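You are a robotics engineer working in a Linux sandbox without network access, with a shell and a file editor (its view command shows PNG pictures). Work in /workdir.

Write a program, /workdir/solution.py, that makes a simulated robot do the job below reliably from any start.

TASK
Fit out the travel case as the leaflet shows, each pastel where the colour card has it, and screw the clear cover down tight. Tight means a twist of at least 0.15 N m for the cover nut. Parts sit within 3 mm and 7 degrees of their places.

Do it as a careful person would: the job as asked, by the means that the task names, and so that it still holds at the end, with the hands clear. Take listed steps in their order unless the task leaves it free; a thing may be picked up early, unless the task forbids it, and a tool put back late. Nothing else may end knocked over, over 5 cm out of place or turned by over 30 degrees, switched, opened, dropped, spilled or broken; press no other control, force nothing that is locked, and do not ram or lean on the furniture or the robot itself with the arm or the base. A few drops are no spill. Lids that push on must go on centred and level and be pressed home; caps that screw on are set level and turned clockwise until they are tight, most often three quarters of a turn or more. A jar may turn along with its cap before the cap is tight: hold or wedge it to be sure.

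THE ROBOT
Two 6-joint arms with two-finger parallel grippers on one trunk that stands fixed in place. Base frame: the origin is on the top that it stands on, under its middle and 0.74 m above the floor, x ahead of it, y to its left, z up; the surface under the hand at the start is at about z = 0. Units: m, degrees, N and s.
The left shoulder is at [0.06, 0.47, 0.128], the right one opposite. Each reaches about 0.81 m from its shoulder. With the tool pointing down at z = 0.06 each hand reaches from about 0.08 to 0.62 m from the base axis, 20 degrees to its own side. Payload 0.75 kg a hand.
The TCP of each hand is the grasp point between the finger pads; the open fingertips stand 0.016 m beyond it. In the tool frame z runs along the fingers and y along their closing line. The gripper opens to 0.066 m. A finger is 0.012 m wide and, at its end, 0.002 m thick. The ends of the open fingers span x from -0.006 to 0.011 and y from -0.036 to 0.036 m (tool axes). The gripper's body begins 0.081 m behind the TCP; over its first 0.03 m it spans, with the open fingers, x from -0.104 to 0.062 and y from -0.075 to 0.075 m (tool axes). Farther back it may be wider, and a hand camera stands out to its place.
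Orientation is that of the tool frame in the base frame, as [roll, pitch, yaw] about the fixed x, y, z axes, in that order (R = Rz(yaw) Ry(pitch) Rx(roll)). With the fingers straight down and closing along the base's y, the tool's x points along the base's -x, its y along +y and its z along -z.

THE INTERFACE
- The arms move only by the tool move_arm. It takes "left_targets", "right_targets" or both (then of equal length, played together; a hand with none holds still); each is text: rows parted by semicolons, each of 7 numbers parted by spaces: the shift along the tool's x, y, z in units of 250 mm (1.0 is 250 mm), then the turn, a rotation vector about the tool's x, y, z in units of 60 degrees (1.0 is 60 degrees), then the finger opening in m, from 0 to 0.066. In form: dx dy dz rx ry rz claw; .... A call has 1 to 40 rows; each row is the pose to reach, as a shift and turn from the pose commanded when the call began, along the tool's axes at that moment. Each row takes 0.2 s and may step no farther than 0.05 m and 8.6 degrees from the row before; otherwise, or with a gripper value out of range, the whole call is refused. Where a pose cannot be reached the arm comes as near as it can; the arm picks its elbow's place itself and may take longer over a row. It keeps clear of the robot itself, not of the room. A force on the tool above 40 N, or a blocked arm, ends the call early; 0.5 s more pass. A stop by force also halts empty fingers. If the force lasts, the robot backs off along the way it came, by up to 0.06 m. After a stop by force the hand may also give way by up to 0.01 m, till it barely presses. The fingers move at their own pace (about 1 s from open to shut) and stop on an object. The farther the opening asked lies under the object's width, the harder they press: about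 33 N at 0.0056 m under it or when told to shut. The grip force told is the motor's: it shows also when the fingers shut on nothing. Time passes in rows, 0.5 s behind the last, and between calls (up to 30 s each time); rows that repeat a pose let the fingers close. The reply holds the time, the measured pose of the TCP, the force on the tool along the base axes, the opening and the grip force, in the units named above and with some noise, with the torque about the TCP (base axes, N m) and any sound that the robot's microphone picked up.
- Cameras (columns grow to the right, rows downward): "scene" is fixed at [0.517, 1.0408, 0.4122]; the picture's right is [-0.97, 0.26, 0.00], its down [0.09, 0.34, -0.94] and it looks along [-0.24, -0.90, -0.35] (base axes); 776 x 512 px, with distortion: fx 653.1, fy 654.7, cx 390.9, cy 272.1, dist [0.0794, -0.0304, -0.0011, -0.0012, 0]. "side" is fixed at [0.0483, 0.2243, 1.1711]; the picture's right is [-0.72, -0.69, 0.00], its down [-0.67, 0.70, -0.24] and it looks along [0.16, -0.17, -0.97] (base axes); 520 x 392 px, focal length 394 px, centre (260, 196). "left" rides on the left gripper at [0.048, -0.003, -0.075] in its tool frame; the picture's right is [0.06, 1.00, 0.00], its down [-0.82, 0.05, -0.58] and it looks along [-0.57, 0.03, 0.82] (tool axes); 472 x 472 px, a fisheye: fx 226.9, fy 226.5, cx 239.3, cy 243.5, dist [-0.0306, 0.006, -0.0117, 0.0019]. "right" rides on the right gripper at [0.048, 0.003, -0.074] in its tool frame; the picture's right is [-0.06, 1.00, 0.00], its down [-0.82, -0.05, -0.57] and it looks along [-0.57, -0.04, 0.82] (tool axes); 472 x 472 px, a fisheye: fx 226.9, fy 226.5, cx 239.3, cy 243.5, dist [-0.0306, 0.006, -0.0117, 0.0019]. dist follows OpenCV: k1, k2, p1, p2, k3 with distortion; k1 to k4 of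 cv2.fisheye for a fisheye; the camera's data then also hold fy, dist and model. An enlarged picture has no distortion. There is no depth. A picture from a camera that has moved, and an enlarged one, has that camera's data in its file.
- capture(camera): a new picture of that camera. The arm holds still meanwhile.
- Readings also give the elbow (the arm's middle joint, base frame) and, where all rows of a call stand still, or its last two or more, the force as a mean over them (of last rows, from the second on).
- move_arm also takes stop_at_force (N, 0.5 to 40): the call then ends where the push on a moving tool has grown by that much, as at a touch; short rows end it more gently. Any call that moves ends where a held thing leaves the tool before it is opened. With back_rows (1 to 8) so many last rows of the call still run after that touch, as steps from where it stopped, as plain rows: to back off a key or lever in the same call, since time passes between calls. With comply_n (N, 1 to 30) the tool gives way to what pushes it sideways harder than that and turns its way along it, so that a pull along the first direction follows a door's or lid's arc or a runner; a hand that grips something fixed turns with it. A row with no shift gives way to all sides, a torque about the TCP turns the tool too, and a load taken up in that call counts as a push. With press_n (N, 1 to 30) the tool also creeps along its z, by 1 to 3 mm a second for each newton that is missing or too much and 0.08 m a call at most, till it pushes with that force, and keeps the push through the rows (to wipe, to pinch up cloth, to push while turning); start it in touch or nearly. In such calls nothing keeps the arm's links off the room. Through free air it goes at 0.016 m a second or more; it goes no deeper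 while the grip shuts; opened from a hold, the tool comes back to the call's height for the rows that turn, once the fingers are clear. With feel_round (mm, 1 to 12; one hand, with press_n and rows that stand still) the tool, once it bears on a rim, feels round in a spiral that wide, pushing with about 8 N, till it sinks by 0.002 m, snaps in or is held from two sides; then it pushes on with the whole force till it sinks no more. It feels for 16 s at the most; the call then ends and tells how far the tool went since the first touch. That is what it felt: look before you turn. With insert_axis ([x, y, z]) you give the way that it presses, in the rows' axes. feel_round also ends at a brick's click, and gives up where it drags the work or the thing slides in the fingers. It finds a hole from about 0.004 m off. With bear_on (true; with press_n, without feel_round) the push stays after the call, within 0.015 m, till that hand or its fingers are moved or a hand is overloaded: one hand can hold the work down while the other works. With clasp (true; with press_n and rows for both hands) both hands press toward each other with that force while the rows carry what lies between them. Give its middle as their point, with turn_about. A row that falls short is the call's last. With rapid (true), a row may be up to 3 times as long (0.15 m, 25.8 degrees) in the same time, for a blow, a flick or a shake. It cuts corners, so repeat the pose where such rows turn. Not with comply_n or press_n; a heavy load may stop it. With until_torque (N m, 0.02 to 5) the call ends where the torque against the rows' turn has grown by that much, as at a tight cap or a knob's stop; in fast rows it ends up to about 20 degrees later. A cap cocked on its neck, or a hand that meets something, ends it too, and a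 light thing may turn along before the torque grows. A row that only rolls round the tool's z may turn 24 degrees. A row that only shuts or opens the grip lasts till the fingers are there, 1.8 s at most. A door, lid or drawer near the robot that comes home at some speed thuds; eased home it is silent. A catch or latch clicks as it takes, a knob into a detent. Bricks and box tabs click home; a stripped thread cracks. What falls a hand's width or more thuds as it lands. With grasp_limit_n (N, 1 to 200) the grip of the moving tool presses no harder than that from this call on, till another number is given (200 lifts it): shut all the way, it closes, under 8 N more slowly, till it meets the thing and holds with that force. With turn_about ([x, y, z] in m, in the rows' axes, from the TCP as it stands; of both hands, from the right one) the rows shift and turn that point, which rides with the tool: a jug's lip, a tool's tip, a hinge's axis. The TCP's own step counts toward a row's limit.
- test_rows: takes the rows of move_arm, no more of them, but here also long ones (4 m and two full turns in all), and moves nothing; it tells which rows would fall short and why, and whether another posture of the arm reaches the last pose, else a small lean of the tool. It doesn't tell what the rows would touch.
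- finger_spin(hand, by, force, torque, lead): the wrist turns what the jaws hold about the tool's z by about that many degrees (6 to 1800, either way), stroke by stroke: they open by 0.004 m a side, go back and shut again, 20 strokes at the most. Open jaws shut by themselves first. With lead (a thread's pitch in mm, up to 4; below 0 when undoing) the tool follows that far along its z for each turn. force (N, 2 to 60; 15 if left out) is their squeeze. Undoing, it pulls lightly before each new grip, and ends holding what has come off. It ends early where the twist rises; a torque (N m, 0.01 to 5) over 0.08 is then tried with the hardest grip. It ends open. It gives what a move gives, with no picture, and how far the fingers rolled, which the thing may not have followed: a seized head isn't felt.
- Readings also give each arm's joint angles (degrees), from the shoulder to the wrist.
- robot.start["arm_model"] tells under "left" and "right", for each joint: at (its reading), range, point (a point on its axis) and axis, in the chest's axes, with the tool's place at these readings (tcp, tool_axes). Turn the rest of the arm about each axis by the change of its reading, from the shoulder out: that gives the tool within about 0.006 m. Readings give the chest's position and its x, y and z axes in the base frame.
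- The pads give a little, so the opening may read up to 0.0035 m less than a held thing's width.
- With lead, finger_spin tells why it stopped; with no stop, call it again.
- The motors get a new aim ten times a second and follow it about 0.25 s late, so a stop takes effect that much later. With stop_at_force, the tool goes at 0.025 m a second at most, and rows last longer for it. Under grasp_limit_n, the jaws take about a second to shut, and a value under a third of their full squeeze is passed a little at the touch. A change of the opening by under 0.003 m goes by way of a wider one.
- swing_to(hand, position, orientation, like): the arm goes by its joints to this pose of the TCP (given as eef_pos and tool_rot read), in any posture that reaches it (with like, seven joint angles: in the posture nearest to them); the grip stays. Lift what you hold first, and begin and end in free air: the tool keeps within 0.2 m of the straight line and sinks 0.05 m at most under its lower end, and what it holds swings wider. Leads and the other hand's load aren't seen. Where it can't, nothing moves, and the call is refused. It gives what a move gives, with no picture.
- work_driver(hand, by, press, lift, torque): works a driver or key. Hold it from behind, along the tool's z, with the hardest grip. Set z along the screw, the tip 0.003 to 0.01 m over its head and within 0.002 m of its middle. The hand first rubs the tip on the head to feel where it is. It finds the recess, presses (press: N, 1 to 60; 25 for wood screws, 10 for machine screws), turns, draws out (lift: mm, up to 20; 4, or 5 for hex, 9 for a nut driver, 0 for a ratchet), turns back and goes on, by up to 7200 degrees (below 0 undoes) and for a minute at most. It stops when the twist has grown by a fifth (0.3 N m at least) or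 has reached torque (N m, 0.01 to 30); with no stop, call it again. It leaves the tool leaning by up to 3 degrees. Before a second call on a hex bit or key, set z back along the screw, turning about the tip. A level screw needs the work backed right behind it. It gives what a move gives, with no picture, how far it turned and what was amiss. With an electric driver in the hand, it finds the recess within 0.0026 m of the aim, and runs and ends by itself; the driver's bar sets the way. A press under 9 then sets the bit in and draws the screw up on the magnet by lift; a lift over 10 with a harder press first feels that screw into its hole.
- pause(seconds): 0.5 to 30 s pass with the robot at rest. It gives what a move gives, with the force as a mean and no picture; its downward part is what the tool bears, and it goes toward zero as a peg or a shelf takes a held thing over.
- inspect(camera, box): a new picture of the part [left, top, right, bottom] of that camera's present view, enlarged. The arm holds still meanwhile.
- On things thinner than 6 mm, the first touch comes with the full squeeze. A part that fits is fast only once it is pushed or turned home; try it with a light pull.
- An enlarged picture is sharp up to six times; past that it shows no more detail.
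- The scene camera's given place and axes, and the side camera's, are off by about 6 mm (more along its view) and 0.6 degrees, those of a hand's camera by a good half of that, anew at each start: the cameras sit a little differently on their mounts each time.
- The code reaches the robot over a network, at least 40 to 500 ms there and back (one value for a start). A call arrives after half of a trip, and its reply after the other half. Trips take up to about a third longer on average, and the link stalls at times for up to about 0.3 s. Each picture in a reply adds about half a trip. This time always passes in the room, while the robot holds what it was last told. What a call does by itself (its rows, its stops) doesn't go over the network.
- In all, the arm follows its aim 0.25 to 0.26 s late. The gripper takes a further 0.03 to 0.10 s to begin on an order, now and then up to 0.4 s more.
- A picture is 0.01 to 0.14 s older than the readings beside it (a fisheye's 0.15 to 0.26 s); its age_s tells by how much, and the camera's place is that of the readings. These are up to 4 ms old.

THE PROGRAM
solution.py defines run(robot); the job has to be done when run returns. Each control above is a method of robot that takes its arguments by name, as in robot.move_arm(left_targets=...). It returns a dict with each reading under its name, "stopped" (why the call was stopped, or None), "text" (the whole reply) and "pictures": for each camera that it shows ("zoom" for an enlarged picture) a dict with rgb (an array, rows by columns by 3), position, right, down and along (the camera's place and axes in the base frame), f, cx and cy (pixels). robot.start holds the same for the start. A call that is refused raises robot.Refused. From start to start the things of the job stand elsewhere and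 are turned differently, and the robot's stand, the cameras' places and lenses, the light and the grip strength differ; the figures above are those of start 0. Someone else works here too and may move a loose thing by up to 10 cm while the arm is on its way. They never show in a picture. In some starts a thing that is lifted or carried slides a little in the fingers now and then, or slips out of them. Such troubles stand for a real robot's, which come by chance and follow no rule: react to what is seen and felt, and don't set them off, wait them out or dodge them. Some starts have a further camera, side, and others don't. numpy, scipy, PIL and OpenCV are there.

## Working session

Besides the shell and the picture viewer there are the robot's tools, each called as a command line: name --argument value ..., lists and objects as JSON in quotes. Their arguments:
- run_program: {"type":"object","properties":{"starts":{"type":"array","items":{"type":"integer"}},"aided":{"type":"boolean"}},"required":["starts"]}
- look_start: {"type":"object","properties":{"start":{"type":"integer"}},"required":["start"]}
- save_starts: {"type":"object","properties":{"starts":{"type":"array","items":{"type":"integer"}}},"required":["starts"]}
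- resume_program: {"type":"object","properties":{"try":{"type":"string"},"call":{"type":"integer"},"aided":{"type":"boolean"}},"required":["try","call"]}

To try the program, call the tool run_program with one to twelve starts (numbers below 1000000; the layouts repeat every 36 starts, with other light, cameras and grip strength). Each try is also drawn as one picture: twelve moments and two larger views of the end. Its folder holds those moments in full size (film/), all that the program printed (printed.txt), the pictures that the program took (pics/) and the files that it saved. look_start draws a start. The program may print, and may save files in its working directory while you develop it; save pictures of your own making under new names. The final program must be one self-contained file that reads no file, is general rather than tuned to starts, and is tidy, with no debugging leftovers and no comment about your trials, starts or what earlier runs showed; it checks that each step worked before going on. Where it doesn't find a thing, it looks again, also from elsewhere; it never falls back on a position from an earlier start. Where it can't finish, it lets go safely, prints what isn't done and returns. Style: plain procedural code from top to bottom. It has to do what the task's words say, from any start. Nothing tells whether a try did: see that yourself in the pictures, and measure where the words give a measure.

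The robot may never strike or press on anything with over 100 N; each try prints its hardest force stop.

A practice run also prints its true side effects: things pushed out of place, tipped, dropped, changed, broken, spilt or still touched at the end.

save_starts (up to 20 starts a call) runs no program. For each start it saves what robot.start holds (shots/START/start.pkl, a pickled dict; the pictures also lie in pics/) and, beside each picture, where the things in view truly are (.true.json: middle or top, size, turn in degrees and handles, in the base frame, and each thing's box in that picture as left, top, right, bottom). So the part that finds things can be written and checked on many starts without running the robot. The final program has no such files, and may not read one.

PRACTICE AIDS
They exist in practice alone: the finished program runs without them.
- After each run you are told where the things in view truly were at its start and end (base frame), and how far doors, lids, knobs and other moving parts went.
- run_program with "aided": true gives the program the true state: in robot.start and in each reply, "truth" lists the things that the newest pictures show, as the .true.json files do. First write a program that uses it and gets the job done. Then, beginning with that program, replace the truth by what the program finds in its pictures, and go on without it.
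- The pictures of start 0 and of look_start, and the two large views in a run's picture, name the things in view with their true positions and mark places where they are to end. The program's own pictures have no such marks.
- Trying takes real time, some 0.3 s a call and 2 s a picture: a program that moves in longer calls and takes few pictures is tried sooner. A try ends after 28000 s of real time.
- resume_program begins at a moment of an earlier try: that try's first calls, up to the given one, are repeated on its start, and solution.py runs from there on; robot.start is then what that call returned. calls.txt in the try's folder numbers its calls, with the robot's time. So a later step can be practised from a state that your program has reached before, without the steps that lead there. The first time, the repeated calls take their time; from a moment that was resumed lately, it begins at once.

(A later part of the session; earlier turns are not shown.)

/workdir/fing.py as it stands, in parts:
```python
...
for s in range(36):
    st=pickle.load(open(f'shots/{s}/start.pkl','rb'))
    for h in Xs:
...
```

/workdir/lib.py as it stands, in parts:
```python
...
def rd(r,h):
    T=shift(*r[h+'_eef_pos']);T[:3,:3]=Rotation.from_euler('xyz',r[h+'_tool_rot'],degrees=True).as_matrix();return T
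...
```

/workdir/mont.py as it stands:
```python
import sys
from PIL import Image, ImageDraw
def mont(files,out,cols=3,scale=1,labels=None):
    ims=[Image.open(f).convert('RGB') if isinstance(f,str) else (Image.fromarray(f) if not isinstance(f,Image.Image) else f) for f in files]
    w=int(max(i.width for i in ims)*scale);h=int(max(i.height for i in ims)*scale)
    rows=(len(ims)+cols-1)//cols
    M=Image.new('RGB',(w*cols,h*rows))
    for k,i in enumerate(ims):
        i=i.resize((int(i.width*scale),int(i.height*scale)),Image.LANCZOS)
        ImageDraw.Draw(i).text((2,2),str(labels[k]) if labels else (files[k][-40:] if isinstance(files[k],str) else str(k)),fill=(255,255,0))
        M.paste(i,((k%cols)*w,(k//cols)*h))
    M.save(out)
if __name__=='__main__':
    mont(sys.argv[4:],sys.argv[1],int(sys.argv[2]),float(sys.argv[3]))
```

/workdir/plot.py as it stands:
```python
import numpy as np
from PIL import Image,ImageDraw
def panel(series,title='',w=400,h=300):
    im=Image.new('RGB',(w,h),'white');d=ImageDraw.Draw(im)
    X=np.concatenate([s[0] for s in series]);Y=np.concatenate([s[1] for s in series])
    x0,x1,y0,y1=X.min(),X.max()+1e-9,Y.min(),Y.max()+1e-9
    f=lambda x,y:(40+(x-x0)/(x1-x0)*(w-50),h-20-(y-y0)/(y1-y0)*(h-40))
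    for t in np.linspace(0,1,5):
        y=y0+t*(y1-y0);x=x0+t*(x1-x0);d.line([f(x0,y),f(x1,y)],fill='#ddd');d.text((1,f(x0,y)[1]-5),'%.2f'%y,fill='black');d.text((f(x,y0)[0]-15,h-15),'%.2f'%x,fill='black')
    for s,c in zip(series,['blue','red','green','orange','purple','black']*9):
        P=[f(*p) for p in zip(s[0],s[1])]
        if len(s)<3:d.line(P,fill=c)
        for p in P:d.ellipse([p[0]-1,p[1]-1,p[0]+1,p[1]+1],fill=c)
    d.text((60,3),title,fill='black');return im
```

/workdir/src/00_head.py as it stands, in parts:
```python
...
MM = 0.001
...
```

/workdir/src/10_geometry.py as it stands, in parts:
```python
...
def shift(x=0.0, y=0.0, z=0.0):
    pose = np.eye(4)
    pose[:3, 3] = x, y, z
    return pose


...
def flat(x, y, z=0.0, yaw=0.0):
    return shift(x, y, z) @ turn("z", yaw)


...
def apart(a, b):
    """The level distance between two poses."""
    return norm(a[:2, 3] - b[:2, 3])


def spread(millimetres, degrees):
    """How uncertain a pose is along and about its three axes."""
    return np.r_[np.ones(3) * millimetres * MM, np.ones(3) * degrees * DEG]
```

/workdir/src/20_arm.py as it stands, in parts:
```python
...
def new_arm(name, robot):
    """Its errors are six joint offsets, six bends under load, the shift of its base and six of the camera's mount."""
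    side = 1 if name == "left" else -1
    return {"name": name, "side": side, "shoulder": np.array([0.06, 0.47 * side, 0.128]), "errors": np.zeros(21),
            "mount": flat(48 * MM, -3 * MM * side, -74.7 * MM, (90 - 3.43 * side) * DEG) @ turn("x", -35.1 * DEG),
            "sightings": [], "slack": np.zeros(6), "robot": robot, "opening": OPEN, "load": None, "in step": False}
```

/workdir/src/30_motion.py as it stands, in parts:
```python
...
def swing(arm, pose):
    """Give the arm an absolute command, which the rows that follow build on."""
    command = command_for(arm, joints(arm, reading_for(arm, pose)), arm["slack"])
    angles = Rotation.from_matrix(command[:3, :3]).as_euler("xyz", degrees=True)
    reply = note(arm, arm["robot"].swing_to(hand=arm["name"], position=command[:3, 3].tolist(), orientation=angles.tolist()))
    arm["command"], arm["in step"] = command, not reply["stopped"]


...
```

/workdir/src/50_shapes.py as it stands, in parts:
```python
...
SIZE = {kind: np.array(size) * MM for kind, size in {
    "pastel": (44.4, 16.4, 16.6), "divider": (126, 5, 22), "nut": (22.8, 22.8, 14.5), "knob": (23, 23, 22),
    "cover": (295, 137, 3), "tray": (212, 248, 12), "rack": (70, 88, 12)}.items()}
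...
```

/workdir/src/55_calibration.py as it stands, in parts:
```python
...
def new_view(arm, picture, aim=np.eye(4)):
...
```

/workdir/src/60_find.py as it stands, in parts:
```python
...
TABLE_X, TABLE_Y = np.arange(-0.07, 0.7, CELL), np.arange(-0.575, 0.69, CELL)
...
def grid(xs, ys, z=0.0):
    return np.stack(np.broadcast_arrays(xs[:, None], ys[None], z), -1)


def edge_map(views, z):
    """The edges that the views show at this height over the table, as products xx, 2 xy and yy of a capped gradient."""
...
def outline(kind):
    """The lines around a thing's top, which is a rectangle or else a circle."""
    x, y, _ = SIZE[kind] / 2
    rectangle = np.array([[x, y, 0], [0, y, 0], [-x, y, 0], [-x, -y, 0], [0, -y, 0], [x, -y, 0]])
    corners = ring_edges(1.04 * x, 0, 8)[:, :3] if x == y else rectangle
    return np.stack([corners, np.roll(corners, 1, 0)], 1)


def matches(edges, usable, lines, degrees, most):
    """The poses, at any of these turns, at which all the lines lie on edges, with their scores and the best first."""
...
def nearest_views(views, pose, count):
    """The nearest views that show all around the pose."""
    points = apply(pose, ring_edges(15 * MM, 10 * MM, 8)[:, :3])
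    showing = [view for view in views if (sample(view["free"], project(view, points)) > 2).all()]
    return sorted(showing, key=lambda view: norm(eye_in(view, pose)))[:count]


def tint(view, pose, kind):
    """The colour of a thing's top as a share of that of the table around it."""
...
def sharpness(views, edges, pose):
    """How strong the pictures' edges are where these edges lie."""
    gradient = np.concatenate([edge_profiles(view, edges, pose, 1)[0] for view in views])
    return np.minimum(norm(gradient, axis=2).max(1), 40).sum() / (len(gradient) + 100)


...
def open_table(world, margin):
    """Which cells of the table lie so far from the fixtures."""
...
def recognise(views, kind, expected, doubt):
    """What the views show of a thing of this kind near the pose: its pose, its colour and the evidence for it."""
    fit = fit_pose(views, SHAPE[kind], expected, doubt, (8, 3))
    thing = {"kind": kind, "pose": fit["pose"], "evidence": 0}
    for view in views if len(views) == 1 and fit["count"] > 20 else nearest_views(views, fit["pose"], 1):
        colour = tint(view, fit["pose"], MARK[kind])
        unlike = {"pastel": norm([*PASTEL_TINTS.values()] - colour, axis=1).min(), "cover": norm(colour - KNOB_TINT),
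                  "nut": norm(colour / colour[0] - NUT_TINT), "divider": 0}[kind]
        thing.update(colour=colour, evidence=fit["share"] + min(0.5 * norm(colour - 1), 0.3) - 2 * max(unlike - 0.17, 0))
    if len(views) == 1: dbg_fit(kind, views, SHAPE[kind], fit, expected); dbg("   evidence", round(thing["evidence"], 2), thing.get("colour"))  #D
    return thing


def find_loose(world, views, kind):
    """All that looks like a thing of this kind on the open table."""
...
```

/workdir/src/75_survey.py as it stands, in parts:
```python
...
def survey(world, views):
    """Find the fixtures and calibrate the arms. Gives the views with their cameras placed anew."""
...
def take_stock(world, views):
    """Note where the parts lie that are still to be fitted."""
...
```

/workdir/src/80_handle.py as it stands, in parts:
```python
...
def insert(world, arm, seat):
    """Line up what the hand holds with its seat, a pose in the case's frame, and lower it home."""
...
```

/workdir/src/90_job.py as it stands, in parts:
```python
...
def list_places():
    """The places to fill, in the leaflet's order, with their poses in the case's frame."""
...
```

```bash
cd /workdir && cat > replay.py <<'E'
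from lib import *
import lib,json
from PIL import Image
def camT(p):
    T=shift(*p['position']);T[:3,:3]=Rotation.from_matrix(np.c_[p['right'],p['down'],p['along']]).as_matrix();return T
def replay(d):
    s=d.split('start')[1];st=pickle.load(open(f'shots/{s}/start.pkl','rb'))
    w={"arms":[new_arm(n,None) for n in('left','right')],"to do":list_places(),"fitted":{},"vacant":[]}
    M={h:inv(rd(st,h))@camT(st['pictures'][h]) for h in('left','right')}
    P=sorted((int(os.path.basename(f).split('_')[0]),f) for f in glob.glob(d+'/pics/*.png') if 'zoom' not in f)[4:]
    def view(k,width=.066):
        f=dict(P)[k];h=f.split('_')[-1][:-4];p=json.load(open(f[:-3]+'json'));p['rgb']=np.array(Image.open(f).convert('RGB'))
        a=w['arms'][h=='right'];a['reading']=camT(p)@inv(M[h]);a['width']=width;return new_view(a,p)
    ks=[k for k,_ in P];it=iter(ks[16:22]);lib.travel=lambda *a:None;lib.look=lambda a:view(next(it))
    V=survey(w,[view(k) for k in ks[:16]]);take_stock(w,V);DBG.clear()
    t=''.join(f.split('_')[-1][0] for _,f in P);import re
    S=[ks[m.start():m.end()] for m in re.finditer('l'*8+'r'*8,t)]
    return w,V,view,S
E
cat > t30.py <<'E'
from replay import *
w,V,view,S=replay('runs/035_start55');T=flat(.09,.125,0,0)
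for k in (358,465):
    t=recognise([view(k,.04)],'pastel',T,spread([4,4,.7],[.3,.3,8]));print(k,t['evidence'],t['colour'],DBG[-1][1]['share'])
for s in S[1:5]:
    V=[view(k) for k in s];print([tint(v,t['pose'],'pastel').round(2).tolist() for v in nearest_views(V,T,5)],[(round(float(x['evidence']),2)) for x in find_loose(w,V,'pastel') if apart(x['pose'],T)<.02])
w,V,view,S=replay('runs/035_start47');print([t['pose'][:2,3] for t in w['loose'] if t['kind']=='nut'])
for s in S[2:]:
    V=[view(k) for k in s];e=edge_map(V,SIZE['nut'][2]+MM)
    for sc,p in matches(e,norm(grid(TABLE_X,TABLE_Y)-[.29,.21,0],axis=-1)<.04,outline('nut'),[0],2):
        t=recognise(nearest_views(V,p,2),'nut',p,spread([3,3,1],[.1,.1,8]));print(round(sc,2),(inv(w['case'])@t['pose'])[:3,3]/MM,round(t['evidence'],2),t['colour'],open_table(w,.006)[np.argmin(abs(TABLE_X-p[0,3])),np.argmin(abs(TABLE_Y-p[1,3]))])
E
python3 t30.py; cd runs/035_start56/pics; python3 - <<'E'
import glob,sys
sys.path.insert(0,'/workdir')
from mont import mont
import re
P=sorted((int(f.split('_')[0]),f) for f in glob.glob('*.png'))[4:]
t=''.join(f.split('_')[-1][0] for _,f in P)
M=[m.start() for m in re.finditer('l'*8+'r'*8,t)]
fs=[P[i][1] for m in M[2:4] for i in range(m-3,m)]+[P[i][1] for i in range(M[-1]+16,M[-1]+22)]
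mont(fs,'/workdir/v/a.png',4,.75)
E
```

```text
358 -0.24030700470562305 [1.72 1.59 0.48] 0.85915494
465 -0.14999574832844242 [1.72 1.58 0.48] 0.943662
[[1.6100000143051147, 1.5199999809265137, 0.5400000214576721], [1.0800000429153442, 1.059999942779541, 0.47999998927116394], [1.4299999475479126, 1.4900000095367432, 0.8199999928474426], [1.5099999904632568, 1.5299999713897705, 0.7599999904632568], [1.25, 1.2699999809265137, 0.5400000214576721]] []
[[1.5800000429153442, 1.4800000190734863, 0.5199999809265137], [1.0700000524520874, 1.0800000429153442, 0.5699999928474426], [1.3899999856948853, 1.4700000286102295, 0.8399999737739563]] []
[[1.5099999904632568, 1.4500000476837158, 0.5699999928474426], [1.6399999856948853, 1.5800000429153442, 0.6100000143051147], [1.2899999618530273, 1.350000023841858, 0.7799999713897705], [1.6299999952316284, 1.5700000524520874, 0.6200000047683716], [1.1799999475479126, 1.2300000190734863, 0.75]] [0.54]
[[1.590000033378601, 1.5099999904632568, 0.5400000214576721], [1.0700000524520874, 1.0800000429153442, 0.5699999928474426], [1.0800000429153442, 1.059999942779541, 0.4699999988079071], [1.409999966621399, 1.4600000381469727, 0.8199999928474426], [1.5, 1.5199999809265137, 0.7400000095367432]] []Traceback (most recent call last):
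  File "/workdir/t30.py", line 7, in <module>
    w,V,view,S=replay('runs/035_start47');print([t['pose'][:2,3] for t in w['loose'] if t['kind']=='nut'])
               ~~~~~~^^^^^^^^^^^^^^^^^^^^
  File "/workdir/replay.py", line 15, in replay
    V=survey(w,[view(k) for k in ks[:16]]);take_stock(w,V);DBG.clear()
  File "/workdir/src/75_survey.py", line 36, in survey
    world["colours"] = read_card(views, world["boards"][0][0])
                       ~~~~~~~~~^^^^^^^^^^^^^^^^^^^^^^^^^^^^^^
  File "/workdir/src/60_find.py", line 166, in read_card
    raise Trouble("the colour card can't be read")
lib.Trouble: the colour card can't be read
```

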